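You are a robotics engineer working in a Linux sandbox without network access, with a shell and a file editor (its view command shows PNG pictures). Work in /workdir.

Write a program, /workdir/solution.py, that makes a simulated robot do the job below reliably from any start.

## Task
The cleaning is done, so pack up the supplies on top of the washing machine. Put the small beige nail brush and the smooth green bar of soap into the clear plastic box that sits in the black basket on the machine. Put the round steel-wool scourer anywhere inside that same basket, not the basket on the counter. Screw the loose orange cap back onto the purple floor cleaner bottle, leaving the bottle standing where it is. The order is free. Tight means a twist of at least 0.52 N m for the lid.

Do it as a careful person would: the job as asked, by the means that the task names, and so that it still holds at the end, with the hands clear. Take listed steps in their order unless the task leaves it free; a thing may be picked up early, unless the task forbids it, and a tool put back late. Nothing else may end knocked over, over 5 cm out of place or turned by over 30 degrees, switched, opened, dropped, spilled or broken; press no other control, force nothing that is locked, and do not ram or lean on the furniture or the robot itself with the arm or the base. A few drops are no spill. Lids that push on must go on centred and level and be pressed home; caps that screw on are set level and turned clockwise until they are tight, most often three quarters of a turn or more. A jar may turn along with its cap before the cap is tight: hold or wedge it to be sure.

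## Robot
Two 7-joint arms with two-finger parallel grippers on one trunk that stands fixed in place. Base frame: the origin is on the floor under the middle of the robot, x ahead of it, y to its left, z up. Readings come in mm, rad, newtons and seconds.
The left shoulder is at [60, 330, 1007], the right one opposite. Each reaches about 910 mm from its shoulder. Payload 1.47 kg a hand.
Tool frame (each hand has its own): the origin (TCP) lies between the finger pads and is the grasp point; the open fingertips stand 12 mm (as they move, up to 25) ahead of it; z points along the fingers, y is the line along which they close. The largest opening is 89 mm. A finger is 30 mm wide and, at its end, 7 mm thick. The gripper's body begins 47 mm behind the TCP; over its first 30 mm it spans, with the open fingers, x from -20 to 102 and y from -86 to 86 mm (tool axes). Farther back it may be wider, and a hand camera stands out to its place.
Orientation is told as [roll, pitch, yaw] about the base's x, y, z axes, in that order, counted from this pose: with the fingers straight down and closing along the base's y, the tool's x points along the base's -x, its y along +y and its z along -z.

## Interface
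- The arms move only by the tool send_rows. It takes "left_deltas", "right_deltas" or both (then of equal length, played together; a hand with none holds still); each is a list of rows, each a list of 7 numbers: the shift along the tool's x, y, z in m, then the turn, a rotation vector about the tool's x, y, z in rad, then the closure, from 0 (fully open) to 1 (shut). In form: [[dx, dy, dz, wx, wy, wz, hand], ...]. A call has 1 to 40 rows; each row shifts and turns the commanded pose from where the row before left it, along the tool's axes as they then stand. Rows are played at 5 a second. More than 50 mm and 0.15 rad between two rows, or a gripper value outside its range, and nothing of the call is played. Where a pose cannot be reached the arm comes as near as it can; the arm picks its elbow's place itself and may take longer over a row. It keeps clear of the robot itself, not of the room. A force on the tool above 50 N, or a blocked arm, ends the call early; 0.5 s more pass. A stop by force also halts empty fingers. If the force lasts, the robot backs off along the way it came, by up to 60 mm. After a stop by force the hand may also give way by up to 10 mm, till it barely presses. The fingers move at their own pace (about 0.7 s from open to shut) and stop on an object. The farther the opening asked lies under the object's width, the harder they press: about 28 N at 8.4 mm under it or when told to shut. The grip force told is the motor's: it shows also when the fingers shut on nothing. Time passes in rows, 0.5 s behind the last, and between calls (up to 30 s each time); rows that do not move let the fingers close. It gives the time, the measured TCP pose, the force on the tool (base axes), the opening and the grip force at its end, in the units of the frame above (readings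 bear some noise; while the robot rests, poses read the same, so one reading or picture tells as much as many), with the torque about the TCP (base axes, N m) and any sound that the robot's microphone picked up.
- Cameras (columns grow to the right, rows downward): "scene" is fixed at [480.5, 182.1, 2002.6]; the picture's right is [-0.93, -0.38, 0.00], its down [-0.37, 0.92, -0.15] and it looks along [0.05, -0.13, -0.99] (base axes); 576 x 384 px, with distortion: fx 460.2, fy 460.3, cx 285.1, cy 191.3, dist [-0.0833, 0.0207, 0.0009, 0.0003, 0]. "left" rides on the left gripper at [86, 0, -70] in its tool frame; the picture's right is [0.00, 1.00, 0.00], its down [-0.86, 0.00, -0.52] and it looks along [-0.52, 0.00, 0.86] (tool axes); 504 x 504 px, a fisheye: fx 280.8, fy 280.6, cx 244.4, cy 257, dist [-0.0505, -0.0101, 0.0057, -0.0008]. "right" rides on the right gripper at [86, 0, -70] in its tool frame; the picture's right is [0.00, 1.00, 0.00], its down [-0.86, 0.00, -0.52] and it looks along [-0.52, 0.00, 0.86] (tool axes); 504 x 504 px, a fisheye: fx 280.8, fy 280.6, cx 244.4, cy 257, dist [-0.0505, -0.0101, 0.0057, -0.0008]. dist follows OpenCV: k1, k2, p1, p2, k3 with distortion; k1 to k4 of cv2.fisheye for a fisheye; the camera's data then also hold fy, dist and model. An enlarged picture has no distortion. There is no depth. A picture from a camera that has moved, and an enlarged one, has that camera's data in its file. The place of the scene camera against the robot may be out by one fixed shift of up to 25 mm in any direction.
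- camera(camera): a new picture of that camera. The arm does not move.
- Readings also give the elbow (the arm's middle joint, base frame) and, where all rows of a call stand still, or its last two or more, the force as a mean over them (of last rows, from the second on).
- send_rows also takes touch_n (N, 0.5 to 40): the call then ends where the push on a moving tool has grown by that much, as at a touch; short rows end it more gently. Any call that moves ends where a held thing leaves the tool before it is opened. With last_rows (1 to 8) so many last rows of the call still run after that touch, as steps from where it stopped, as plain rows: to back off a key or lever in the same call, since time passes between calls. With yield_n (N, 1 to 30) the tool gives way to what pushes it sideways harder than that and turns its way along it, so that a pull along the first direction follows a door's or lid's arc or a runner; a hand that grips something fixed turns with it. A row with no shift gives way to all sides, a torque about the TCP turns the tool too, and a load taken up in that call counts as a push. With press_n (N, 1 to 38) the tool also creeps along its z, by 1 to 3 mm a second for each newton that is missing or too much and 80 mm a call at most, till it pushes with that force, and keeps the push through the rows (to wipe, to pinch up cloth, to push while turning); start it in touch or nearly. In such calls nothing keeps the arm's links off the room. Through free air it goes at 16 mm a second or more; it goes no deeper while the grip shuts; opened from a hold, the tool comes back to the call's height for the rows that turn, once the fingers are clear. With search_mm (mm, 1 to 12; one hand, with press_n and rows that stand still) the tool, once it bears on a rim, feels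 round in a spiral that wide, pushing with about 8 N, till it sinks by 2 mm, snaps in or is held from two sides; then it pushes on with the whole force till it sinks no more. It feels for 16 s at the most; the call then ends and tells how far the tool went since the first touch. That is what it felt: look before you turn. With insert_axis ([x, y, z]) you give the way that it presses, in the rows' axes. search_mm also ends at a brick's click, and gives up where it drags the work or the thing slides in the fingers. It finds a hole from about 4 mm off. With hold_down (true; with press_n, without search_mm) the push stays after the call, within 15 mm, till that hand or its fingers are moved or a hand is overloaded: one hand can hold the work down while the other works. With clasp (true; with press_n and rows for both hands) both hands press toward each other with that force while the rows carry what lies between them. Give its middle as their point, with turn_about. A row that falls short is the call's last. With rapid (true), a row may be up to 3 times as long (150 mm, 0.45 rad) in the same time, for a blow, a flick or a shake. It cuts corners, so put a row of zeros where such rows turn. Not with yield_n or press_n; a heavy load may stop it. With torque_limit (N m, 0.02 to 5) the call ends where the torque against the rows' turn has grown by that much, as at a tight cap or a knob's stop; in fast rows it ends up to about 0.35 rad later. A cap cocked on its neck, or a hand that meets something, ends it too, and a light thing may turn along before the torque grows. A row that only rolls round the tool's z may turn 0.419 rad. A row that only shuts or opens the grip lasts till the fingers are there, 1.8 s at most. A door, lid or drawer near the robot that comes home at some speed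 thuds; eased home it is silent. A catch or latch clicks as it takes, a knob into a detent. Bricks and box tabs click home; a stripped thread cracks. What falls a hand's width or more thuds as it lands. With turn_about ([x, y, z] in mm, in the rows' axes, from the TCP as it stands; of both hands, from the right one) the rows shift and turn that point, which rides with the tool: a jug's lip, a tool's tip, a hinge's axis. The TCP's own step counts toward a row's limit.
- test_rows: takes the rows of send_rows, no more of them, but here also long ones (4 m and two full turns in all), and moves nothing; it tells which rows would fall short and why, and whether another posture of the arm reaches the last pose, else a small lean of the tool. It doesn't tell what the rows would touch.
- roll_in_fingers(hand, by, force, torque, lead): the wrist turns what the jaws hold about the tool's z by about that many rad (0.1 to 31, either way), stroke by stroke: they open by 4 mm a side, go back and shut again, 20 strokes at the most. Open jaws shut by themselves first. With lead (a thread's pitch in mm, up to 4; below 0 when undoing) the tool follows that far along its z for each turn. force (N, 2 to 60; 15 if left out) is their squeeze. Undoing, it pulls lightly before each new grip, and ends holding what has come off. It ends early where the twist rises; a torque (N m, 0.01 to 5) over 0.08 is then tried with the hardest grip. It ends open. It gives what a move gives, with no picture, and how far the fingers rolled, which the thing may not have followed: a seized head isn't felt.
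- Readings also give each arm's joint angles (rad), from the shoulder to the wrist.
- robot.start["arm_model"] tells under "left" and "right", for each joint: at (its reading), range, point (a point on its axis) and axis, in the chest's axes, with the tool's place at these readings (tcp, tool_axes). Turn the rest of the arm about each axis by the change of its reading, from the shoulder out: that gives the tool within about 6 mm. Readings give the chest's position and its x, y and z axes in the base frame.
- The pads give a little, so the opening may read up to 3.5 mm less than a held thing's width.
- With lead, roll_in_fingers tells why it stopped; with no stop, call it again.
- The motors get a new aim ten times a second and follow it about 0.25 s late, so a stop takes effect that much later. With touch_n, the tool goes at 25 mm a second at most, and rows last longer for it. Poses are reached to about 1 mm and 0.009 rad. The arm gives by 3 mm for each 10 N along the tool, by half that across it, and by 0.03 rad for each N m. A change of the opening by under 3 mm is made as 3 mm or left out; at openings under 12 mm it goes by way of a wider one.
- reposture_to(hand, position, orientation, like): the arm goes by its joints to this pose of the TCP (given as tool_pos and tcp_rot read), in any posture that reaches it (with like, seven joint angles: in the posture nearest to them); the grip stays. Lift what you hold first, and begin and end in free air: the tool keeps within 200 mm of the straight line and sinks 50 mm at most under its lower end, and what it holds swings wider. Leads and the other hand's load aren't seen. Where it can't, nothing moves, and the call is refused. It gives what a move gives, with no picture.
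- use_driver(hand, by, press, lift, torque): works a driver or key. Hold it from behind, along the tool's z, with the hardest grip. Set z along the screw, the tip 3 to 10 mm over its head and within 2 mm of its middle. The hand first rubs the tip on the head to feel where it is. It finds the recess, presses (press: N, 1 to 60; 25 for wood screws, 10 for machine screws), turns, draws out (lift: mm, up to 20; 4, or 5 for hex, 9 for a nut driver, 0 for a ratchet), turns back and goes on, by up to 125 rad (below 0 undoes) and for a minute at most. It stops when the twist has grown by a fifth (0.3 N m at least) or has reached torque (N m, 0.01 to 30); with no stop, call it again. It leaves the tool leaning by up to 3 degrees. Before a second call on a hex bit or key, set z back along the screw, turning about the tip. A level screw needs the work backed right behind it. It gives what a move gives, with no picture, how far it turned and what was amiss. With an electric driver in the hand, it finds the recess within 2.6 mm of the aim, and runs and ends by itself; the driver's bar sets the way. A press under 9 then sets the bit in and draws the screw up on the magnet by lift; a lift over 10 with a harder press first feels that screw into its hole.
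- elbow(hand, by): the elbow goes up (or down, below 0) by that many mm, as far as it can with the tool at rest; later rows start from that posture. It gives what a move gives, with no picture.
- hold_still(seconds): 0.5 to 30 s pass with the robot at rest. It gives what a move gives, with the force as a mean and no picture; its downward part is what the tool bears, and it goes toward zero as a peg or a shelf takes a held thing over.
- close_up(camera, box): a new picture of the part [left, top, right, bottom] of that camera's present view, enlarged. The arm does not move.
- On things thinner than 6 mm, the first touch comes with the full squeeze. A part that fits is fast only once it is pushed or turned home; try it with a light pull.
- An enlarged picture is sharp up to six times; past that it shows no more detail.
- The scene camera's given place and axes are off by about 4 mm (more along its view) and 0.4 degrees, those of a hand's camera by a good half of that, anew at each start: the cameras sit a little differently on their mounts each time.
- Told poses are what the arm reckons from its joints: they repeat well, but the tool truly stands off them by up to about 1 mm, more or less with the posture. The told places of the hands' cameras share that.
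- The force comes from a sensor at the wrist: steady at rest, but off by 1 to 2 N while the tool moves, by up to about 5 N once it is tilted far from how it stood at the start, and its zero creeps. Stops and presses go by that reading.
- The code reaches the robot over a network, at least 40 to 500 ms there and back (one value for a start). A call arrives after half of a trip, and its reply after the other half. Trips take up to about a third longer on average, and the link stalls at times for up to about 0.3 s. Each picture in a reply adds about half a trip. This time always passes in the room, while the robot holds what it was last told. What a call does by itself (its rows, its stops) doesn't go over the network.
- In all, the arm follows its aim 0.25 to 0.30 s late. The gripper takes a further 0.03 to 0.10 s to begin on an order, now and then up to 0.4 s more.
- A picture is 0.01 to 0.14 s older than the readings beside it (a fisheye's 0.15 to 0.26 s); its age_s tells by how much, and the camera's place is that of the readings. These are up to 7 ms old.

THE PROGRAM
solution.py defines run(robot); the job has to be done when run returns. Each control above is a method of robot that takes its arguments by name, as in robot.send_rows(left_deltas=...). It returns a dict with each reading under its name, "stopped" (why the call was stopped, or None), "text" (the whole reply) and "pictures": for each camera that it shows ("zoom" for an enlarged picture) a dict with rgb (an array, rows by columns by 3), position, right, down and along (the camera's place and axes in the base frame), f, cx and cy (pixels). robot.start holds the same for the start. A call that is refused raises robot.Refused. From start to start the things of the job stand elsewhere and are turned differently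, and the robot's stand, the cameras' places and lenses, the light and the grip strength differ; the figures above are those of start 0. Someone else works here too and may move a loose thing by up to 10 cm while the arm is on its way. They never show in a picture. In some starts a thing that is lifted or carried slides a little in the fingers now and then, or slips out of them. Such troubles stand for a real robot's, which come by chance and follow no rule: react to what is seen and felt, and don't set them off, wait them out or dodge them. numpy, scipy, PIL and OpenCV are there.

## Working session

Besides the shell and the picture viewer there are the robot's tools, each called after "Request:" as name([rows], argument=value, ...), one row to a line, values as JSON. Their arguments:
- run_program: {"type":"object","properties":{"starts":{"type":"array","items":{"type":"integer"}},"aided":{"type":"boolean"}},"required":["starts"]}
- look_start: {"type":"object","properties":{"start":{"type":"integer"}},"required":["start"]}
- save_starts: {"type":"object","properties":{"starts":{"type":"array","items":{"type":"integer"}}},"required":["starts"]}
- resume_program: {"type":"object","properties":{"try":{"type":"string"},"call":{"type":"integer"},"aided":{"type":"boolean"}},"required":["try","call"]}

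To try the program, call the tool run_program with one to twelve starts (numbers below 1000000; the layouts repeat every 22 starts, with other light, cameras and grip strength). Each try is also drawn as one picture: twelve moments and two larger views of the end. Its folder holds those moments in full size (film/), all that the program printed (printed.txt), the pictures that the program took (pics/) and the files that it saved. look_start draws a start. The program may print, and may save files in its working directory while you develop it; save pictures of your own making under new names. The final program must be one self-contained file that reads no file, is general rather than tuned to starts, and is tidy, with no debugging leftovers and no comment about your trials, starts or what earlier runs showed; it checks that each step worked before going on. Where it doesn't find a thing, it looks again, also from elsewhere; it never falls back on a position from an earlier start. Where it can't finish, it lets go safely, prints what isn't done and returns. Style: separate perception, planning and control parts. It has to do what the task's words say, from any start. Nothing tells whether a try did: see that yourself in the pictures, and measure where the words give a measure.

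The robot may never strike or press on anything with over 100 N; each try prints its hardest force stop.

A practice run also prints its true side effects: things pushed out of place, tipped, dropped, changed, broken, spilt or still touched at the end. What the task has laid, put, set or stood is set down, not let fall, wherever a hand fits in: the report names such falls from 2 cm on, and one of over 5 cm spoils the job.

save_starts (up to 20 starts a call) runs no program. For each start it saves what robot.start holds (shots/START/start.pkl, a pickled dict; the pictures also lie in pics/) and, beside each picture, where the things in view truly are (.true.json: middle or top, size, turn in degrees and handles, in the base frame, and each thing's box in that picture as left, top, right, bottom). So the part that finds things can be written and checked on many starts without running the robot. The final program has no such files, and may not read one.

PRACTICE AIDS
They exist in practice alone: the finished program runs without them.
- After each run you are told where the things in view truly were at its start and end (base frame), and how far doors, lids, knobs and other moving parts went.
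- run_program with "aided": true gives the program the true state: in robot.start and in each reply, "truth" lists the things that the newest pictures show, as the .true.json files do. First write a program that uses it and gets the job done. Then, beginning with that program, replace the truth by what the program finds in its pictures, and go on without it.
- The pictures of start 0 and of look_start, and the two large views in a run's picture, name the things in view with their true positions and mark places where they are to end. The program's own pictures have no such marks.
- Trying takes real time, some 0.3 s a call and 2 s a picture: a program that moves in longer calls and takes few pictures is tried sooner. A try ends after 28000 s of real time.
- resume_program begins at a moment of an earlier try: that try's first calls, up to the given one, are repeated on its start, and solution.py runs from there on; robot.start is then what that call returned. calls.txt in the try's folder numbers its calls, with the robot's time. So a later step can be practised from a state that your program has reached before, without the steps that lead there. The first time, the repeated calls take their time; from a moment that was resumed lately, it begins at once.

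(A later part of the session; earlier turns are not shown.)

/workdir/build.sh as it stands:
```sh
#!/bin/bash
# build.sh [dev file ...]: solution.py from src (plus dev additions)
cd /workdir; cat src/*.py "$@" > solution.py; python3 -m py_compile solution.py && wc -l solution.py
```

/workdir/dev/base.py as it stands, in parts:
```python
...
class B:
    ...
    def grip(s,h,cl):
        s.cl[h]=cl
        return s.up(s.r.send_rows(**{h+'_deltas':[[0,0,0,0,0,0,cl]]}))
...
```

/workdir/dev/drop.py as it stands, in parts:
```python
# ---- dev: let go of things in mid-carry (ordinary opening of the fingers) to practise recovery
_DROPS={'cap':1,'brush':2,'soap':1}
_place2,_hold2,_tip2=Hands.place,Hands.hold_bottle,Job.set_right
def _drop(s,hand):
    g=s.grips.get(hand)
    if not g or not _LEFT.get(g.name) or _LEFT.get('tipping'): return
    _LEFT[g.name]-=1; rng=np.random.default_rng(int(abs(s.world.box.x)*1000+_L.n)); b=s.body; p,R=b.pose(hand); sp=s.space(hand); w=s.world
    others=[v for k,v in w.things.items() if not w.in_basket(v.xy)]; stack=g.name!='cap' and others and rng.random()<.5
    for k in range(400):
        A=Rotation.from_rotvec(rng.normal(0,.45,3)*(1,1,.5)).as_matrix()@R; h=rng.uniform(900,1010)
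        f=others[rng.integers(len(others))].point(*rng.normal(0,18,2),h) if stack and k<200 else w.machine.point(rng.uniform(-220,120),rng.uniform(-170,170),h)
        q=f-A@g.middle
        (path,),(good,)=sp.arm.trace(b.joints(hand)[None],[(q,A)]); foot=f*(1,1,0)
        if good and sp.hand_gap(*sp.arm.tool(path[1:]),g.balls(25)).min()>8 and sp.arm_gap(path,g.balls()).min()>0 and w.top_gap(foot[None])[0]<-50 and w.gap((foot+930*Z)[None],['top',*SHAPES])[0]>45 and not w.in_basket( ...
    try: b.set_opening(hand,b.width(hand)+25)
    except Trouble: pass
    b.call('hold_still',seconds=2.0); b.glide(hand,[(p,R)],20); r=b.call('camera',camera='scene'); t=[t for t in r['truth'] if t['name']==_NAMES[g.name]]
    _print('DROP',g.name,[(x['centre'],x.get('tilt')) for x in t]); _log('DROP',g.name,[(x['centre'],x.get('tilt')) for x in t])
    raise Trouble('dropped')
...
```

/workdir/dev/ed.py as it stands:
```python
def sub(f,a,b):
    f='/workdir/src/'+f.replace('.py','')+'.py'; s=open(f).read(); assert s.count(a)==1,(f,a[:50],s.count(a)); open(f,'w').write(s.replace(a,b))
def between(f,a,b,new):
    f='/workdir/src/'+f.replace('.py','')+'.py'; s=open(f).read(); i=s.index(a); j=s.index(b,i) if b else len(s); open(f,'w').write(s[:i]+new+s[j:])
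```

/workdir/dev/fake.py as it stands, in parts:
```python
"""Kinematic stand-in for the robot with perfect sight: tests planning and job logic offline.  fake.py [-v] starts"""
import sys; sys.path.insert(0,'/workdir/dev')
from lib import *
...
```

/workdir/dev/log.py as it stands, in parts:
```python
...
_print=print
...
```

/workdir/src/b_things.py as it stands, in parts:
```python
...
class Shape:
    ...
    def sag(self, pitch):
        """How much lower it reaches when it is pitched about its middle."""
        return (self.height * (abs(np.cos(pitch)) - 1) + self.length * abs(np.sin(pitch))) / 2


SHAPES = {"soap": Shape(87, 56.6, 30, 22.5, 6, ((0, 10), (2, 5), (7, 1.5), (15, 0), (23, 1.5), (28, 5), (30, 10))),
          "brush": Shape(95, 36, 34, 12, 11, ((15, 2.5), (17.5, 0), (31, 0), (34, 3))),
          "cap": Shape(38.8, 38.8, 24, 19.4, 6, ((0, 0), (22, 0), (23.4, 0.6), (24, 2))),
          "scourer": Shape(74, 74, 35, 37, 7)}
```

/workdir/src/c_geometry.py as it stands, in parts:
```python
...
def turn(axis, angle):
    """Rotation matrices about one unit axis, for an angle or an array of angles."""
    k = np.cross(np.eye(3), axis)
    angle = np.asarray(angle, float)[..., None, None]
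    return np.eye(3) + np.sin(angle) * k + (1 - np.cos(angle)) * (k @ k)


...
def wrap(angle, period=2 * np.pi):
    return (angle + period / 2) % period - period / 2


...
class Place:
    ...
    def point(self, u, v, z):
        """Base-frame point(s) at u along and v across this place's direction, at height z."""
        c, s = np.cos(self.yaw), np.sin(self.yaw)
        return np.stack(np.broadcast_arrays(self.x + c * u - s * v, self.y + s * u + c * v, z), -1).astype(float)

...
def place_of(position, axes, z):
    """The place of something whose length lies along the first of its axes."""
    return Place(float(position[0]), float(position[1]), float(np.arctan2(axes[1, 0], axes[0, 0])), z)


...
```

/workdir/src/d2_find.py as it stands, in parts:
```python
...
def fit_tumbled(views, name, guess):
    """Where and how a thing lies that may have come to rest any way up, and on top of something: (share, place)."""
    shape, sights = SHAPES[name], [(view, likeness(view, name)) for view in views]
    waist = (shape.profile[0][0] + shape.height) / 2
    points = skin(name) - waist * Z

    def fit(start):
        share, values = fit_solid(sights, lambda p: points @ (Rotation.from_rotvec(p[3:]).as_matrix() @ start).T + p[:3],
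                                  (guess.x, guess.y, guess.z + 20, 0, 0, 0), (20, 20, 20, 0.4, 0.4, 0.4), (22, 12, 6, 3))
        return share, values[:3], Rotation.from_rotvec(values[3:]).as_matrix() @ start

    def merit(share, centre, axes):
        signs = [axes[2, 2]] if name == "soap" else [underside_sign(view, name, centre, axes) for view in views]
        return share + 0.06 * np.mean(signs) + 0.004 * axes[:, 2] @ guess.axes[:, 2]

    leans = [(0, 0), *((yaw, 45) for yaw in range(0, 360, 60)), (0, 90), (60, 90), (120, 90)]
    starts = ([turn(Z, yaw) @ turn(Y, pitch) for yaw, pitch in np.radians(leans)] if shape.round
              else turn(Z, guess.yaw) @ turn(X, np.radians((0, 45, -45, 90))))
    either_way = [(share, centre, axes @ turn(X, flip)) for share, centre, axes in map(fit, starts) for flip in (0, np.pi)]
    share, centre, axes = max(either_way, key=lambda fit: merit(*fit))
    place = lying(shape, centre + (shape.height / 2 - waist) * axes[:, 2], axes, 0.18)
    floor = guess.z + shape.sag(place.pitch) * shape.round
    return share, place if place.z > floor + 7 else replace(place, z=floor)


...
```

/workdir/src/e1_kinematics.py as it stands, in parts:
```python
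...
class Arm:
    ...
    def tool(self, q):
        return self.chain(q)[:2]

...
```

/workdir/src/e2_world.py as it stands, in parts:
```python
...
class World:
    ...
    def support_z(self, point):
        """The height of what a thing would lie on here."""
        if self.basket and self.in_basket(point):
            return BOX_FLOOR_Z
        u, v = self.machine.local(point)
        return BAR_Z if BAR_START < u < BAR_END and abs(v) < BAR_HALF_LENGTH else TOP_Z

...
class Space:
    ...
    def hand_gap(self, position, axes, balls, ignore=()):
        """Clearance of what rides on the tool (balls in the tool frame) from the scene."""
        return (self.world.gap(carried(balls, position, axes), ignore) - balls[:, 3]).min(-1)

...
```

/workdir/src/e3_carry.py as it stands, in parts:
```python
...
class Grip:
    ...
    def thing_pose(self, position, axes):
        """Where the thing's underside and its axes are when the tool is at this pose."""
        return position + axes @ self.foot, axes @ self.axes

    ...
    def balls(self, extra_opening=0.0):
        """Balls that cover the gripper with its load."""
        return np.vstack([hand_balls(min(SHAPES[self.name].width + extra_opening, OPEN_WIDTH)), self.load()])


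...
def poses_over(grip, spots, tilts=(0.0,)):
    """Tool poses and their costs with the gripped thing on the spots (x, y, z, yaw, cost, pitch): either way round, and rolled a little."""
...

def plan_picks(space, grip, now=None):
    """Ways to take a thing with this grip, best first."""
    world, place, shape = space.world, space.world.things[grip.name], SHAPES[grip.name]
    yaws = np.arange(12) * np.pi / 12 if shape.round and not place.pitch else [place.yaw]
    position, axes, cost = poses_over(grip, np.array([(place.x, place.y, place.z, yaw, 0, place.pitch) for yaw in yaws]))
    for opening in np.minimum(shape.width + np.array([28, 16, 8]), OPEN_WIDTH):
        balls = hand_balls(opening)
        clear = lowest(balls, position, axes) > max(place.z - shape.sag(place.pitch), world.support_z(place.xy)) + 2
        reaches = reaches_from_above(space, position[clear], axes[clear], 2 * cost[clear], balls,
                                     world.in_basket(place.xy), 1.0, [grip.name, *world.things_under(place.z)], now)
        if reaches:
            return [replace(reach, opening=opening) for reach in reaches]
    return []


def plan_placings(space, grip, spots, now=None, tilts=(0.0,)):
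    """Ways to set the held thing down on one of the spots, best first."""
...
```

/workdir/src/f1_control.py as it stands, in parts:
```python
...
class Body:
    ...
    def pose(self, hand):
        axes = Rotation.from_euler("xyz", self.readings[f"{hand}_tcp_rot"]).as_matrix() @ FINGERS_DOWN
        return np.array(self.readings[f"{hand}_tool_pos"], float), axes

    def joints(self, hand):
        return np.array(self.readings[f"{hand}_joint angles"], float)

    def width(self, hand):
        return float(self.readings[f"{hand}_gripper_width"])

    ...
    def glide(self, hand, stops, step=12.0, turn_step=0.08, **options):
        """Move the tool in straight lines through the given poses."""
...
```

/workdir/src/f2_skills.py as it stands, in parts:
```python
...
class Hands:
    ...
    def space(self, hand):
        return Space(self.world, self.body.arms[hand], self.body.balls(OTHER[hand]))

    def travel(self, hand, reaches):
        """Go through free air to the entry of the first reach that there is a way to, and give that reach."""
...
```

```bash
cd /workdir; python3 - <<'EOF'
s=open('dev/drop.py').read()
s=s.replace("_DROPS={'cap':1,'brush':2,'soap':1}","_DROPS={'cap':1,'brush':1}")
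s=s.replace("        q=f-A@g.middle\n","        f=w.machine.point(-131+rng.normal(0,4),rng.uniform(-25,35),rng.uniform(890,915))\n        if g.name=='brush': A=turn(Z,wrap(w.machine.yaw+np.pi/2-place_of(*g.thing_pose(p,R),0).yaw,np.pi))@R; A=turn(turn(Z,w.machine.yaw)@Y,rng.choice([-1,1])*rng.uniform(.5,1.1))@A\n        q=f-A@g.middle\n")
s=s.replace("sp.hand_gap(*sp.arm.tool(path[1:]),g.balls(25)).min()>8","sp.hand_gap(*sp.arm.tool(path[1:]),g.balls(25)).min()>6")
open('dev/slot.py','w').write(s)
EOF
./build.sh dev/log.py dev/slot.py
```

```text
2456 solution.py
```

Request:
run_program(starts=[177,201,202,204,205,206], aided=true)

```text
start 177: the program ran to its end; ended at 888 s after 936 calls; force stops 0; side effects: nail brush tipped; nail brush on the floor; nail brush was dropped, not set down; picture: runs/035_start177/film.png
truly, at the start (base frame, mm): nail brush middle [690.0, -210.0, 867.0], turned 90.0 degrees; clear box top [713.0, 96.0, 858.0], turned -143.0 degrees; bar of soap middle [439.0, -212.0, 867.0], turned 92.0 degrees; steel scourer middle [388.0, -30.0, 867.0], turned 33.0 degrees; spare basket middle [700.0, 116.0, 923.0], turned -143.0 degrees; cleaner bottle middle [394.0, 190.0, 975.0], turned 0.0 degrees; washer power button middle [388.0, -102.0, 850.0], slid to -0.0 (shut 0.0, open 2.0); washer start button middle [407.0, -137.0, 850.0], slid to -0.0 (shut 0.0, open 2.0); lid middle [400.0, 60.0, 862.0], turned 0.0 degrees
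truly, at the end (base frame, mm): bar of soap middle [684.0, 71.0, 873.0], turned 128.0 degrees; steel scourer middle [718.0, 101.0, 891.0], turned 126.0 degrees; spare basket middle [700.0, 116.0, 923.0], turned -143.0 degrees; cleaner bottle middle [396.0, 188.0, 974.0], turned 2.0 degrees; lid middle [396.0, 188.0, 1090.0], turned 78.0 degrees
truly, parts that move: washer power button slides from 0 (shut) to 2 (open) mm: -0 at the start, -0 to -0 on the way, -0 at the end; washer start button slides from 0 (shut) to 2 (open) mm: -0 at the start, -0 to -0 on the way, -0 at the end; washing machine lid turns from 0 (shut) to 98 (open) degrees: -0 at the start, -0 to -0 on the way, -0 at the end; first louvre pane turns from 0 (shut) to 55 (open) degrees: 0 at the start, 0 to 0 on the way, 0 at the end; second louvre pane turns from 0 (shut) to 55 (open) degrees: 0 at the start, 0 to 0 on the way, 0 at the end; washer water valve turns from 0 (shut) to 90 (open) degrees: -0 at the start, -0 to -0 on the way, -0 at the end
DROP cap [([491.0, -8.0, 869.0], 68)]
Trouble: dropped
The cap is screwed on with 0.76 N m.
DROP brush [([888.0, -338.0, 22.0], 174)]
Trouble: dropped
Trouble: the brush cannot be found
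Not done: the nail brush is not in the box
calls 936 time 888.0

start 201: the program ran to its end; ended at 700 s after 625 calls; force stops 0; side effects: none; picture: runs/035_start201/film.png
truly, at the start (base frame, mm): nail brush middle [690.0, -210.0, 867.0], turned 90.0 degrees; clear box top [716.0, 118.0, 858.0], turned -66.0 degrees; bar of soap middle [439.0, -211.0, 868.0], turned 92.0 degrees; steel scourer middle [392.0, -47.0, 867.0], turned -151.0 degrees; spare basket middle [693.0, 110.0, 923.0], turned -66.0 degrees; cleaner bottle middle [409.0, 175.0, 974.0], turned -112.0 degrees; lid middle [400.0, 60.0, 862.0], turned 0.0 degrees; spare checked cloth middle [577.0, 71.0, 933.0], its own corners [[532.0, 165.0, 861.0], [613.0, -18.0, 859.0], [635.0, -12.0, 893.0], [560.0, 177.0, 895.0]], 16% lying open; washer power button middle [388.0, -102.0, 850.0], slid to -0.0 (shut 0.0, open 2.0)
truly, at the end (base frame, mm): nail brush middle [728.0, 87.0, 875.0], turned -156.0 degrees; clear box top [716.0, 117.0, 858.0], turned -66.0 degrees; bar of soap middle [701.0, 150.0, 873.0], turned -155.0 degrees; steel scourer middle [709.0, 134.0, 902.0], turned 143.0 degrees; spare basket middle [693.0, 110.0, 923.0], turned -66.0 degrees; cleaner bottle middle [408.0, 175.0, 974.0], turned -111.0 degrees; lid middle [408.0, 175.0, 1090.0], turned -90.0 degrees
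truly, parts that move: washer power button slides from 0 (shut) to 2 (open) mm: -0 at the start, -0 to -0 on the way, -0 at the end; washer start button slides from 0 (shut) to 2 (open) mm: -0 at the start, -0 to -0 on the way, -0 at the end; washing machine lid turns from 0 (shut) to 98 (open) degrees: -0 at the start, -0 to -0 on the way, -0 at the end; first louvre pane turns from 0 (shut) to 55 (open) degrees: 0 at the start, 0 to 0 on the way, 0 at the end; washer water valve turns from 0 (shut) to 90 (open) degrees: -0 at the start, -0 to -0 on the way, -0 at the end; second louvre pane turns from 0 (shut) to 55 (open) degrees: 0 at the start, 0 to 0 on the way, 0 at the end; louvre lever turns from 0 (shut) to 55 (open) degrees: 0 at the start, 0 to 0 on the way, 0 at the end
DROP cap [([493.0, -40.0, 857.0], 90)]
Trouble: dropped
Trouble: the fingers did not get hold of the cap
DROP brush [([621.0, -211.0, 867.0], 180)]
Trouble: dropped
Trouble: the cap is no longer there
Trouble: the cap cannot be set the right way up
The cap is screwed on with 0.83 N m.
All is packed, and the cap is tight.
calls 621 time 700.0

start 202: the program ran to its end; ended at 720 s after 499 calls; force stops 0; side effects: none; picture: runs/035_start202/film.png
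truly, at the start (base frame, mm): nail brush middle [690.0, -210.0, 867.0], turned 90.0 degrees; clear box top [723.0, 179.0, 858.0], turned -153.0 degrees; bar of soap middle [439.0, -211.0, 868.0], turned 92.0 degrees; steel scourer middle [395.0, -39.0, 867.0], turned 177.0 degrees; spare basket middle [714.0, 201.0, 923.0], turned -153.0 degrees; cleaner bottle middle [396.0, 153.0, 974.0], turned 106.0 degrees; checked cloth middle [493.0, -659.0, 933.0], its own corners [[498.0, -564.0, 861.0], [485.0, -758.0, 858.0], [511.0, -757.0, 894.0], [518.0, -554.0, 896.0]], 15% lying open; old coir scourer middle [75.0, 534.0, 1364.0]; first louvre pane middle [175.0, 588.0, 1424.0], turned to 0.0 degrees (shut 0.0, open 55.0)
truly, at the end (base frame, mm): nail brush middle [695.0, 163.0, 875.0], turned 72.0 degrees; clear box top [723.0, 179.0, 858.0], turned -153.0 degrees; bar of soap middle [763.0, 200.0, 873.0], turned -82.0 degrees; steel scourer middle [750.0, 191.0, 904.0], turned 11.0 degrees; spare basket middle [714.0, 201.0, 923.0], turned -153.0 degrees; cleaner bottle middle [396.0, 153.0, 974.0], turned 106.0 degrees; first louvre pane middle [175.0, 588.0, 1424.0], turned to 0.0 degrees (shut 0.0, open 55.0); second louvre pane middle [175.0, 588.0, 1492.0], turned to 0.0 degrees (shut 0.0, open 55.0); louvre lever middle [166.0, 587.0, 1559.0], turned to 0.0 degrees (shut 0.0, open 55.0)
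truly, parts that move: first louvre pane turns from 0 (shut) to 55 (open) degrees: 0 at the start, 0 to 0 on the way, 0 at the end; washer power button slides from 0 (shut) to 2 (open) mm: -0 at the start, -0 to -0 on the way, -0 at the end; washer start button slides from 0 (shut) to 2 (open) mm: -0 at the start, -0 to -0 on the way, -0 at the end; washing machine lid turns from 0 (shut) to 98 (open) degrees: -0 at the start, -0 to -0 on the way, -0 at the end; second louvre pane turns from 0 (shut) to 55 (open) degrees: 0 at the start, 0 to 0 on the way, 0 at the end; louvre lever turns from 0 (shut) to 55 (open) degrees: 0 at the start, 0 to 0 on the way, 0 at the end; glass spray trigger turns from 0 (shut) to 20 (open) degrees: -0 at the start, -0 to -0 on the way, -0 at the end; washer water valve turns from 0 (shut) to 90 (open) degrees: -0 at the start, -0 to -0 on the way, -0 at the end
DROP cap [([490.0, 89.0, 857.0], 90)]
Trouble: dropped
Trouble: the cap is no longer there
Trouble: the cap cannot be set the right way up
Trouble: the cap is no longer there
DROP brush [([745.0, -197.0, 868.0], 90)]
Trouble: dropped
Trouble: the cap is no longer there
Not done: the cap is not screwed tight on the bottle
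calls 498 time 719.8

start 204: the program ran to its end; ended at 841 s after 606 calls; force stops 0; side effects: none; picture: runs/035_start204/film.png
truly, at the start (base frame, mm): nail brush middle [740.0, -210.0, 867.0], turned 90.0 degrees; clear box top [761.0, 117.0, 858.0], turned 177.0 degrees; bar of soap middle [489.0, -211.0, 868.0], turned 92.0 degrees; steel scourer middle [451.0, -44.0, 867.0], turned -179.0 degrees; spare basket middle [764.0, 141.0, 923.0], turned 177.0 degrees; cleaner bottle middle [448.0, 151.0, 974.0], turned -71.0 degrees; washer power button middle [438.0, -102.0, 850.0], slid to -0.0 (shut 0.0, open 2.0); washer start button middle [457.0, -137.0, 850.0], slid to -0.0 (shut 0.0, open 2.0); lid middle [450.0, 60.0, 862.0], turned 0.0 degrees
truly, at the end (base frame, mm): nail brush middle [722.0, 113.0, 875.0], turned -37.0 degrees; clear box top [761.0, 117.0, 858.0], turned 177.0 degrees; bar of soap middle [799.0, 117.0, 873.0], turned 117.0 degrees; steel scourer middle [787.0, 117.0, 905.0], turned 43.0 degrees; spare basket middle [764.0, 141.0, 923.0], turned 177.0 degrees; cleaner bottle middle [448.0, 151.0, 974.0], turned -71.0 degrees; old coir scourer middle [125.0, 534.0, 1364.0]; first louvre pane middle [225.0, 588.0, 1424.0], turned to 0.0 degrees (shut 0.0, open 55.0)
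truly, parts that move: washer power button slides from 0 (shut) to 2 (open) mm: -0 at the start, -0 to -0 on the way, -0 at the end; washer start button slides from 0 (shut) to 2 (open) mm: -0 at the start, -0 to -0 on the way, -0 at the end; washing machine lid turns from 0 (shut) to 98 (open) degrees: -0 at the start, -0 to -0 on the way, -0 at the end; first louvre pane turns from 0 (shut) to 55 (open) degrees: 0 at the start, 0 to 0 on the way, 0 at the end; second louvre pane turns from 0 (shut) to 55 (open) degrees: 0 at the start, 0 to 0 on the way, 0 at the end; louvre lever turns from 0 (shut) to 55 (open) degrees: 0 at the start, 0 to 0 on the way, 0 at the end; fourth louvre pane turns from 0 (shut) to 55 (open) degrees: 0 at the start, 0 to 0 on the way, 0 at the end
DROP cap [([543.0, 4.0, 857.0], 90)]
Trouble: dropped
Trouble: the cap is no longer there
Trouble: stopped in row 8 (left hand): the held thing left the tool; the commanded pose is now the measured one
Trouble: stopped in row 7 (right hand): the held thing left the tool; the commanded pose is now the measured one
DROP brush [([637.0, -65.0, 867.0], 77)]
Trouble: dropped
Trouble: the cap is no longer there
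Not done: the cap is not screwed tight on the bottle
calls 606 time 841.2

start 205: the program ran to its end; ended at 491 s after 338 calls; force stops 0; side effects: none; picture: runs/035_start205/film.png
truly, at the start (base frame, mm): nail brush middle [690.0, -210.0, 867.0], turned 90.0 degrees; clear box top [667.0, 106.0, 858.0], turned 139.0 degrees; bar of soap middle [439.0, -211.0, 868.0], turned 92.0 degrees; steel scourer middle [400.0, -31.0, 867.0], turned -40.0 degrees; spare basket middle [684.0, 122.0, 923.0], turned 138.0 degrees; cleaner bottle middle [406.0, 219.0, 974.0], turned 108.0 degrees; lid middle [400.0, 60.0, 862.0], turned 0.0 degrees; first louvre pane middle [175.0, 588.0, 1424.0], turned to 0.0 degrees (shut 0.0, open 55.0); washer start button middle [407.0, -137.0, 850.0], slid to -0.0 (shut 0.0, open 2.0)
truly, at the end (base frame, mm): nail brush middle [639.0, 130.0, 875.0], turned 3.0 degrees; clear box top [667.0, 107.0, 858.0], turned 138.0 degrees; bar of soap middle [698.0, 82.0, 873.0], turned 49.0 degrees; steel scourer middle [680.0, 87.0, 903.0], turned -128.0 degrees; spare basket middle [685.0, 123.0, 923.0], turned 138.0 degrees; cleaner bottle middle [407.0, 219.0, 974.0], turned 108.0 degrees; lid middle [407.0, 219.0, 1090.0], turned -103.0 degrees; first louvre pane middle [175.0, 588.0, 1424.0], turned to 0.0 degrees (shut 0.0, open 55.0); second louvre pane middle [175.0, 588.0, 1492.0], turned to 0.0 degrees (shut 0.0, open 55.0); louvre lever middle [166.0, 587.0, 1559.0], turned to 0.0 degrees (shut 0.0, open 55.0)
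truly, parts that move: first louvre pane turns from 0 (shut) to 55 (open) degrees: 0 at the start, 0 to 0 on the way, 0 at the end; washer start button slides from 0 (shut) to 2 (open) mm: -0 at the start, -0 to -0 on the way, -0 at the end; washer power button slides from 0 (shut) to 2 (open) mm: -0 at the start, -0 to -0 on the way, -0 at the end; washing machine lid turns from 0 (shut) to 98 (open) degrees: -0 at the start, -0 to -0 on the way, -0 at the end; second louvre pane turns from 0 (shut) to 55 (open) degrees: 0 at the start, 0 to 0 on the way, 0 at the end; louvre lever turns from 0 (shut) to 55 (open) degrees: 0 at the start, 0 to 0 on the way, 0 at the end; washer water valve turns from 0 (shut) to 90 (open) degrees: -0 at the start, -0 to -0 on the way, -0 at the end
DROP cap [([493.0, 50.0, 871.0], 39)]
Trouble: dropped
The cap is screwed on with 0.77 N m.
DROP brush [([536.0, 19.0, 869.0], 95)]
Trouble: dropped
Trouble: what looked like the brush is something else
All is packed, and the cap is tight.
calls 337 time 490.5

start 206: the program ran to its end; ended at 601 s after 451 calls; force stops 0; side effects: none; picture: runs/035_start206/film.png
truly, at the start (base frame, mm): nail brush middle [790.0, -210.0, 867.0], turned 90.0 degrees; clear box top [780.0, 249.0, 858.0], turned 74.0 degrees; bar of soap middle [539.0, -211.0, 867.0], turned 92.0 degrees; steel scourer middle [503.0, -51.0, 867.0], turned -144.0 degrees; spare basket middle [802.0, 240.0, 923.0], turned 74.0 degrees; cleaner bottle middle [494.0, 190.0, 975.0], turned 0.0 degrees; checked cloth middle [593.0, -659.0, 933.0], its own corners [[598.0, -564.0, 861.0], [585.0, -758.0, 858.0], [611.0, -757.0, 894.0], [618.0, -554.0, 896.0]], 15% lying open; lid middle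 [500.0, 60.0, 862.0], turned 0.0 degrees
truly, at the end (base frame, mm): nail brush middle [790.0, 283.0, 875.0], turned 14.0 degrees; bar of soap middle [770.0, 210.0, 873.0], turned 134.0 degrees; steel scourer middle [779.0, 226.0, 903.0], turned -8.0 degrees; spare basket middle [802.0, 240.0, 923.0], turned 74.0 degrees; cleaner bottle middle [496.0, 188.0, 974.0], turned 0.0 degrees; lid middle [496.0, 188.0, 1090.0], turned -24.0 degrees; first louvre pane middle [275.0, 588.0, 1424.0], turned to 0.0 degrees (shut 0.0, open 55.0); laundry soap block middle [422.0, 631.0, 1382.0], turned 3.0 degrees
truly, parts that move: washer power button slides from 0 (shut) to 2 (open) mm: -0 at the start, -0 to -0 on the way, -0 at the end; washer start button slides from 0 (shut) to 2 (open) mm: -0 at the start, -0 to -0 on the way, -0 at the end; washing machine lid turns from 0 (shut) to 98 (open) degrees: -0 at the start, -0 to -0 on the way, -0 at the end; washer water valve turns from 0 (shut) to 90 (open) degrees: -0 at the start, -0 to -0 on the way, -0 at the end; first louvre pane turns from 0 (shut) to 55 (open) degrees: 0 at the start, 0 to 0 on the way, 0 at the end
DROP cap [([594.0, 14.0, 857.0], 90)]
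Trouble: dropped
Trouble: the cap is no longer there
The cap is screwed on with 0.76 N m.
DROP brush [([592.0, 3.0, 864.0], 47)]
Trouble: dropped
All is packed, and the cap is tight.
calls 450 time 601.4
```

```bash
cd /workdir; for s in 206 202; do grep -A110 "^DROP cap" runs/035_start$s/log.txt | grep -v "1 views\|repost\|find bo\|REST\|RECOVER\|hold_s" | cut -c1-130 | head -46; echo; done
```

```text
DROP cap [([594.0, 14.0, 857.0], 90)]
!! Trouble: dropped
SEEK ['cap']
    find cap by left #37 (592 12 179) err (-2 -2 0) tilt 90 z 857 
  #39 t44 send_r l  [ 500.1   57.4 1044.7] w 64.0 0.0 F [0.5, 0.0, 0.2] 0.0 
  #42 t47 send_r l  [ 447.   -72.6 1044.5] w 64.0 0.1 F [0.6, 0.0, 0.6] 0.0 
  #45 t49 send_r l  [ 585.1  -89.1 1045.1] w 64.0 0.1 F [0.2, -0.3, 0.5] 0.01 
    fit_tumbled cap 3 views #47 share 0.66 pitch 91 roll 0 yaw -180 z 864 err [ 2. -0. 19.] tilt 91 true 90 
    fit_scourer 0.06 (511 -42) 
    fit_scourer 0.06 (511 -42) 
    fit_scourer 0.00 (528 -144) 
    fit_scourer 0.00 (489 -99) 
    fit_scourer 0.00 (531 2) 
    fit_scourer 0.00 (585 -148) 
    fit_scourer 0.00 (605 -88) 
    fit_scourer 0.06 (511 -42) 
    fit_scourer 0.00 (648 201) 
    fit_scourer 0.00 (528 -144) 
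    fit_scourer 0.00 (483 -93) 
    find scourer by left #59 NOT FOUND 1.2s
    fit_scourer 0.25 (503 -43) 
    find scourer by right #61 (503 -43 0) err (-0 8 0) tilt 0 z 867 
    inspect done 1.9s
SET_ASIDE cap 0.0
    plan_grip cap left -55 1.8s
PICK left cap -55
    fit_thing 0.27 (584 15) 
    fit_thing 0.40 (588 15) 
    fit_thing 0.43 (588 15) 
    fit_thing 0.33 (585 15) 
    fit_thing 0.26 (585 15) 
    find cap by left #67 NOT FOUND 
!! Trouble: the cap is no longer there
  #69 t63 send_r l  [577.1  13.6 993.6] w 67.2 0.1 F [0.9, -0.4, 0.8] 0.04 
  #70 t64 send_r l  [577.1  13.6 993.6] w 67.2 0.0 F [1.0, -0.4, 0.6] 0.04 
SEEK ['cap']
    find cap by left #76 (605 16 120) err (11 2 0) tilt 90 z 857 
    find cap by right #79 NOT FOUND 
    find cap by scene #84 NOT FOUND 
  #86 t73 send_r l  [ 512.6   61.9 1047. ] w 67.2 0.0 F [0.8, -0.1, 0.3] 0.01 
  #89 t75 send_r l  [ 460.2  -67.4 1047.2] w 67.2 0.0 F [0.9, 0.0, 0.2] 0.01 
  #92 t77 send_r l  [ 598.6  -85.3 1045.9] w 67.2 0.1 F [0.5, -0.4, 0.4] 0.02 
    fit_tumbled cap 3 views #94 share 0.66 pitch 90 roll 0 yaw -0 z 863 err [ 2.  0. 18.] tilt 90 true 90 
    fit_scourer 0.00 (516 -43) 
    fit_scourer 0.00 (516 -43) 
    fit_scourer 0.00 (527 -143) 

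DROP cap [([490.0, 89.0, 857.0], 90)]
!! Trouble: dropped
SEEK ['cap']
    find cap by left #37 (488 85 -3) err (-2 -4 0) tilt 90 z 857 
  #40 t55 send_r l  [ 386.9   78.3 1123.4] w 64.6 0.0 F [0.4, 0.1, 0.1] 0.0 
  #43 t59 send_r l  [ 404.   -58.2 1123.3] w 64.3 0.1 F [-0.3, 0.0, 0.4] -0.02 
  #46 t62 send_r l  [ 534.1   -6.6 1123.6] w 64.6 0.0 F [-0.2, 0.1, 0.3] -0.02 
    fit_tumbled cap 3 views #48 share 0.64 pitch 96 roll 0 yaw 176 z 865 err [ 3.  3. 20.] tilt 96 true 90 
    inspect done 
SET_ASIDE cap 0.0
    plan_grip cap left None 
    plan_grip cap right None 
SET_ASIDE cap 1.5707963267948966
    plan_grip cap left -90 
PICK left cap -90
    fit_thing 0.44 (484 89) 
    fit_thing 0.38 (479 89) 
    fit_thing 0.38 (479 89) 
    fit_thing 0.55 (484 89) 
    fit_thing 0.45 (484 89) 
    find cap by left #56 (484 89 176) err (-6 -0 0) tilt 90 z 857 
  #57 t77 send_r l  [476.5  86.1 945.5] w 64.6 0.1 F [0.0, 0.1, 0.4] -0.01 
    fit_thing 0.27 (474 85) 
    fit_thing 0.44 (478 88) 
    fit_thing 0.44 (478 88) 
    fit_thing 0.31 (486 89) 
    fit_thing 0.24 (476 87) 
    find cap by left #62 NOT FOUND 
!! Trouble: the cap is no longer there
  #64 t83 send_r l  [476.6  86.2 945.8] w 67.5 0.1 F [0.2, 0.3, 0.3] -0.01 
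  #65 t85 send_r l  [ 483.8   88.7 1000.2] w 67.5 0.0 F [0.2, 0.2, 0.2] -0.01 
SEEK ['cap']
    find cap by left #68 (486 88 -2) err (-4 -1 0) tilt 90 z 857 
  #71 t95 send_r l  [ 384.2   81.9 1125.4] w 67.5 0.1 F [0.1, 0.2, -0.1] -0.01 
  #74 t98 send_r l  [ 402.8  -56.  1125. ] w 67.5 0.1 F [0.3, 0.4, 0.4] -0.01 
  #77 t102 send_r l  [ 531.    -3.  1126.5] w 67.5 0.1 F [0.0, 0.4, -0.1] -0.03 
    fit_tumbled cap 3 views #79 share 0.60 pitch 97 roll 0 yaw 177 z 865 err [ 3.  2. 20.] tilt 97 true 90 
    inspect done 
SET_ASIDE cap 0.0
    plan_grip cap left None 
    plan_grip cap right None 
SET_ASIDE cap 1.5707963267948966
    plan_grip cap left -90 
PICK left cap -90
    fit_thing 0.46 (483 89) 
    fit_thing 0.38 (479 89) 
```

```bash
cd /workdir; cat > /tmp/e.py <<'EOF'
import sys; sys.path.insert(0,'/workdir/dev')
from ed import *
sub('d2_find','''    return share, place if place.z > floor + 7 else replace(place, z=floor)
''','''    raised, sunk = place.z > floor + 7, place.z < floor - 7 and len(views) > 1
    return share, place if raised or sunk else replace(place, z=floor)
''')
sub('d2_find','''any way up, and on top of something: (share, place)."""''','''any way up, on top of something or in a hollow: (share, place)."""''')
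between('e3_carry','def plan_picks','    for opening in np.minimum','''def plan_picks(space, grip, now=None):
    """Ways to take a thing with this grip, best first. One that has sunk into the lid's handle is taken higher up."""
    world, place, shape = space.world, space.world.things[grip.name], SHAPES[grip.name]
    floor, bottom = world.support_z(place.xy), place.z - shape.sag(place.pitch)
    yaws = np.arange(12) * np.pi / 12 if shape.round and not place.pitch else [place.yaw]
    rises = np.arange(0, max(floor - bottom, 0) + 1, 3)
    spots = np.array([(place.x, place.y, place.z + rise, yaw, rise / 10, place.pitch) for yaw in yaws for rise in rises])
    position, axes, cost = poses_over(grip, spots)
''')
sub('e3_carry','''max(place.z - shape.sag(place.pitch), world.support_z(place.xy)) + 2''','''max(bottom, floor) + 2''')
EOF
python3 /tmp/e.py; python3 - <<'EOF'
s=open('/workdir/dev/slot.py').read()
s=s.replace("    others=[v","""    if g.name=='brush':
        sp0=np.array([(*w.machine.point(-131,v,900),w.machine.yaw+np.pi/2,0,0) for v in(-20,0,20)]); s.travel(hand,plan_placings(sp,g,sp0,b.joints(hand))); p,R=b.pose(hand)
    others=[v""")
s=s.replace("rng.uniform(890,915))","rng.uniform(885,905))").replace("b.glide(hand,[(q,A)],20); break\n","b.glide(hand,[(q,A)],20); break\n    else: return\n")
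open('/workdir/dev/slot.py','w').write(s)
EOF
./build.sh dev/log.py dev/slot.py
```

```text
2463 solution.py
```

Request:
run_program(starts=[201,202,204,207], aided=true)

```text
start 201: the program ran to its end; ended at 429 s after 309 calls; force stops 0; side effects: none; picture: runs/036_start201/film.png
truly, at the start (base frame, mm): nail brush middle [690.0, -210.0, 867.0], turned 90.0 degrees; clear box top [716.0, 118.0, 858.0], turned -66.0 degrees; bar of soap middle [439.0, -211.0, 868.0], turned 92.0 degrees; steel scourer middle [392.0, -47.0, 867.0], turned -151.0 degrees; spare basket middle [693.0, 110.0, 923.0], turned -66.0 degrees; cleaner bottle middle [409.0, 175.0, 974.0], turned -112.0 degrees; lid middle [400.0, 60.0, 862.0], turned 0.0 degrees; spare checked cloth middle [577.0, 71.0, 933.0], its own corners [[532.0, 165.0, 861.0], [613.0, -18.0, 859.0], [635.0, -12.0, 893.0], [560.0, 177.0, 895.0]], 16% lying open; washer power button middle [388.0, -102.0, 850.0], slid to -0.0 (shut 0.0, open 2.0)
truly, at the end (base frame, mm): nail brush middle [732.0, 88.0, 875.0], turned -172.0 degrees; clear box top [716.0, 118.0, 858.0], turned -66.0 degrees; bar of soap middle [701.0, 153.0, 873.0], turned -155.0 degrees; steel scourer middle [708.0, 139.0, 903.0], turned 114.0 degrees; spare basket middle [693.0, 110.0, 923.0], turned -66.0 degrees; cleaner bottle middle [409.0, 174.0, 974.0], turned -112.0 degrees; lid middle [409.0, 174.0, 1090.0], turned -152.0 degrees
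truly, parts that move: washer power button slides from 0 (shut) to 2 (open) mm: -0 at the start, -0 to -0 on the way, -0 at the end; washer start button slides from 0 (shut) to 2 (open) mm: -0 at the start, -0 to -0 on the way, -0 at the end; washing machine lid turns from 0 (shut) to 98 (open) degrees: -0 at the start, -0 to -0 on the way, -0 at the end; first louvre pane turns from 0 (shut) to 55 (open) degrees: 0 at the start, 0 to 0 on the way, 0 at the end; washer water valve turns from 0 (shut) to 90 (open) degrees: -0 at the start, -0 to -0 on the way, -0 at the end
DROP cap [([488.0, 34.0, 857.0], 90)]
Trouble: dropped
The cap is screwed on with 0.80 N m.
All is packed, and the cap is tight.
calls 306 time 429.1

start 202: the program ran to its end; ended at 418 s after 254 calls; force stops 0; side effects: none; picture: runs/036_start202/film.png
truly, at the start (base frame, mm): nail brush middle [690.0, -210.0, 867.0], turned 90.0 degrees; clear box top [723.0, 179.0, 858.0], turned -153.0 degrees; bar of soap middle [439.0, -211.0, 868.0], turned 92.0 degrees; steel scourer middle [395.0, -39.0, 867.0], turned 177.0 degrees; spare basket middle [714.0, 201.0, 923.0], turned -153.0 degrees; cleaner bottle middle [396.0, 153.0, 974.0], turned 106.0 degrees; checked cloth middle [493.0, -659.0, 933.0], its own corners [[498.0, -564.0, 861.0], [485.0, -758.0, 858.0], [511.0, -757.0, 894.0], [518.0, -554.0, 896.0]], 15% lying open; old coir scourer middle [75.0, 534.0, 1364.0]; first louvre pane middle [175.0, 588.0, 1424.0], turned to 0.0 degrees (shut 0.0, open 55.0)
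truly, at the end (base frame, mm): nail brush middle [757.0, 201.0, 875.0], turned -109.0 degrees; bar of soap middle [688.0, 160.0, 873.0], turned 117.0 degrees; steel scourer middle [699.0, 165.0, 904.0], turned -67.0 degrees; spare basket middle [714.0, 201.0, 923.0], turned -153.0 degrees; cleaner bottle middle [396.0, 153.0, 974.0], turned 107.0 degrees; lid middle [396.0, 153.0, 1090.0], turned 23.0 degrees; first louvre pane middle [175.0, 588.0, 1424.0], turned to 0.0 degrees (shut 0.0, open 55.0); second louvre pane middle [175.0, 588.0, 1492.0], turned to 0.0 degrees (shut 0.0, open 55.0); louvre lever middle [166.0, 587.0, 1559.0], turned to 0.0 degrees (shut 0.0, open 55.0)
truly, parts that move: first louvre pane turns from 0 (shut) to 55 (open) degrees: 0 at the start, 0 to 0 on the way, 0 at the end; washer power button slides from 0 (shut) to 2 (open) mm: -0 at the start, -0 to -0 on the way, -0 at the end; washer start button slides from 0 (shut) to 2 (open) mm: -0 at the start, -0 to -0 on the way, -0 at the end; washing machine lid turns from 0 (shut) to 98 (open) degrees: -0 at the start, -0 to -0 on the way, -0 at the end; second louvre pane turns from 0 (shut) to 55 (open) degrees: 0 at the start, 0 to 0 on the way, 0 at the end; louvre lever turns from 0 (shut) to 55 (open) degrees: 0 at the start, 0 to 0 on the way, 0 at the end
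DROP cap [([498.0, 35.0, 861.0], 42)]
Trouble: dropped
The cap is screwed on with 0.86 N m.
All is packed, and the cap is tight.
calls 254 time 418.1

start 204: the program ran to its end; ended at 760 s after 467 calls; force stops 0; side effects: none; picture: runs/036_start204/film.png
truly, at the start (base frame, mm): nail brush middle [740.0, -210.0, 867.0], turned 90.0 degrees; clear box top [761.0, 117.0, 858.0], turned 177.0 degrees; bar of soap middle [489.0, -211.0, 868.0], turned 92.0 degrees; steel scourer middle [451.0, -44.0, 867.0], turned -179.0 degrees; spare basket middle [764.0, 141.0, 923.0], turned 177.0 degrees; cleaner bottle middle [448.0, 151.0, 974.0], turned -71.0 degrees; washer power button middle [438.0, -102.0, 850.0], slid to -0.0 (shut 0.0, open 2.0); washer start button middle [457.0, -137.0, 850.0], slid to -0.0 (shut 0.0, open 2.0); lid middle [450.0, 60.0, 862.0], turned 0.0 degrees
truly, at the end (base frame, mm): nail brush middle [723.0, 116.0, 875.0], turned 146.0 degrees; bar of soap middle [797.0, 117.0, 873.0], turned 116.0 degrees; steel scourer middle [780.0, 117.0, 908.0], turned 42.0 degrees; spare basket middle [764.0, 141.0, 923.0], turned 177.0 degrees; cleaner bottle middle [445.0, 152.0, 974.0], turned -75.0 degrees; lid middle [445.0, 152.0, 1090.0], turned 50.0 degrees
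truly, parts that move: washer power button slides from 0 (shut) to 2 (open) mm: -0 at the start, -0 to -0 on the way, -0 at the end; washer start button slides from 0 (shut) to 2 (open) mm: -0 at the start, -0 to -0 on the way, -0 at the end; washing machine lid turns from 0 (shut) to 98 (open) degrees: -0 at the start, -0 to -0 on the way, -0 at the end; first louvre pane turns from 0 (shut) to 55 (open) degrees: 0 at the start, 0 to 0 on the way, 0 at the end; second louvre pane turns from 0 (shut) to 55 (open) degrees: 0 at the start, 0 to 0 on the way, 0 at the end
DROP cap [([542.0, 13.0, 857.0], 90)]
Trouble: dropped
Trouble: stopped in row 10 (right hand): the held thing left the tool; the commanded pose is now the measured one
The cap is screwed on with 0.75 N m.
Trouble: stopped (right hand): the held thing left the tool; the commanded pose is now the measured one
Trouble: stopped in row 9 (left hand): the held thing left the tool; the commanded pose is now the measured one
All is packed, and the cap is tight.
calls 466 time 760.4

start 207: the program ran to its end; ended at 482 s after 288 calls; force stops 0; side effects: none; picture: runs/036_start207/film.png
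truly, at the start (base frame, mm): nail brush middle [790.0, -210.0, 867.0], turned 90.0 degrees; clear box top [807.0, 105.0, 858.0], turned -145.0 degrees; bar of soap middle [539.0, -212.0, 867.0], turned 92.0 degrees; steel scourer middle [501.0, -39.0, 867.0], turned -106.0 degrees; spare basket middle [795.0, 126.0, 923.0], turned -145.0 degrees; cleaner bottle middle [494.0, 190.0, 975.0], turned 0.0 degrees; lid middle [500.0, 60.0, 862.0], turned 0.0 degrees
truly, at the end (base frame, mm): nail brush middle [782.0, 88.0, 875.0], turned -29.0 degrees; clear box top [807.0, 105.0, 858.0], turned -145.0 degrees; bar of soap middle [839.0, 125.0, 873.0], turned 125.0 degrees; steel scourer middle [822.0, 121.0, 903.0], turned 157.0 degrees; spare basket middle [795.0, 126.0, 923.0], turned -145.0 degrees; cleaner bottle middle [494.0, 189.0, 974.0], turned 0.0 degrees; lid middle [494.0, 189.0, 1090.0], turned -142.0 degrees; first louvre pane middle [275.0, 588.0, 1424.0], turned to 0.0 degrees (shut 0.0, open 55.0); laundry soap block middle [422.0, 631.0, 1382.0], turned 3.0 degrees; second louvre pane middle [275.0, 588.0, 1492.0], turned to 0.0 degrees (shut 0.0, open 55.0)
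truly, parts that move: washer power button slides from 0 (shut) to 2 (open) mm: -0 at the start, -0 to -0 on the way, -0 at the end; washer start button slides from 0 (shut) to 2 (open) mm: -0 at the start, -0 to -0 on the way, -0 at the end; washing machine lid turns from 0 (shut) to 98 (open) degrees: -0 at the start, -0 to -0 on the way, -0 at the end; first louvre pane turns from 0 (shut) to 55 (open) degrees: 0 at the start, 0 to 0 on the way, 0 at the end; washer water valve turns from 0 (shut) to 90 (open) degrees: -0 at the start, -0 to -0 on the way, -0 at the end; second louvre pane turns from 0 (shut) to 55 (open) degrees: 0 at the start, 0 to 0 on the way, 0 at the end
DROP cap [([596.0, 46.0, 861.0], 35)]
Trouble: dropped
The cap is screwed on with 0.80 N m.
Trouble: stopped (left hand): the held thing left the tool; the commanded pose is now the measured one
All is packed, and the cap is tight.
calls 288 time 481.7
```

```bash
cd /workdir; ls runs | tail -5; sed -n 6,26p dev/slot.py; ./build.sh; cp solution.py keep/v036_untested.py
```

```text
035_start206
036_start201
036_start202
036_start204
036_start207
def _drop(s,hand):
    g=s.grips.get(hand)
    if not g or not _LEFT.get(g.name) or _LEFT.get('tipping'): return
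    _LEFT[g.name]-=1; rng=np.random.default_rng(int(abs(s.world.box.x)*1000+_L.n)); b=s.body; p,R=b.pose(hand); sp=s.space(hand); w=s.world
    if g.name=='brush':
        sp0=np.array([(*w.machine.point(-131,v,900),w.machine.yaw+np.pi/2,0,0) for v in(-20,0,20)]); s.travel(hand,plan_placings(sp,g,sp0,b.joints(hand))); p,R=b.pose(hand)
    others=[v for k,v in w.things.items() if not w.in_basket(v.xy)]; stack=g.name!='cap' and others and rng.random()<.5
    for k in range(400):
        A=Rotation.from_rotvec(rng.normal(0,.45,3)*(1,1,.5)).as_matrix()@R; h=rng.uniform(900,1010)
        f=others[rng.integers(len(others))].point(*rng.normal(0,18,2),h) if stack and k<200 else w.machine.point(rng.uniform(-220,120),rng.uniform(-170,170),h)
        f=w.machine.point(-131+rng.normal(0,4),rng.uniform(-25,35),rng.uniform(885,905))
        if g.name=='brush': A=turn(Z,wrap(w.machine.yaw+np.pi/2-place_of(*g.thing_pose(p,R),0).yaw,np.pi))@R; A=turn(turn(Z,w.machine.yaw)@Y,rng.choice([-1,1])*rng.uniform(.5,1.1))@A
        q=f-A@g.middle
        (path,),(good,)=sp.arm.trace(b.joints(hand)[None],[(q,A)]); foot=f*(1,1,0)
        if good and sp.hand_gap(*sp.arm.tool(path[1:]),g.balls(25)).min()>6 and sp.arm_gap(path,g.balls()).min()>0 and w.top_gap(foot[None])[0]<-50 and w.gap((foot+930*Z)[None],['top',*SHAPES])[0]>45 and not w.in_basket(f[:2]): b.glide(hand,[(q,A)],20); break
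    else: return
    try: b.set_opening(hand,b.width(hand)+25)
    except Trouble: pass
    b.call('hold_still',seconds=2.0); b.glide(hand,[(p,R)],20); r=b.call('camera',camera='scene'); t=[t for t in r['truth'] if t['name']==_NAMES[g.name]]
    _print('DROP',g.name,[(x['centre'],x.get('tilt')) for x in t]); _log('DROP',g.name,[(x['centre'],x.get('tilt')) for x in t])
    raise Trouble('dropped')
2336 solution.py
```

```bash
cd /workdir; python3 - <<'EOF'
s=open('/workdir/dev/slot.py').read()
s=s.replace("_DROPS={'cap':1,'brush':1}","_DROPS={'brush':1}")
s=s.replace("rng.uniform(885,905))","rng.uniform(885,895)+k/10)").replace("g.balls(25)).min()>6","g.balls(12)).min()>2").replace("b.width(hand)+25","b.width(hand)+14")
s=s.replace("rng.choice([-1,1])*rng.uniform(.5,1.1)","rng.choice([-1,1])*rng.uniform(.7,1.2)").replace("    else: return\n","    else: _print('NO DROP'); return\n").replace("[0]>45 and","[0]>25 and")
open('/workdir/dev/slot.py','w').write(s)
EOF
./build.sh dev/log.py dev/slot.py
```

```text
2463 solution.py
```

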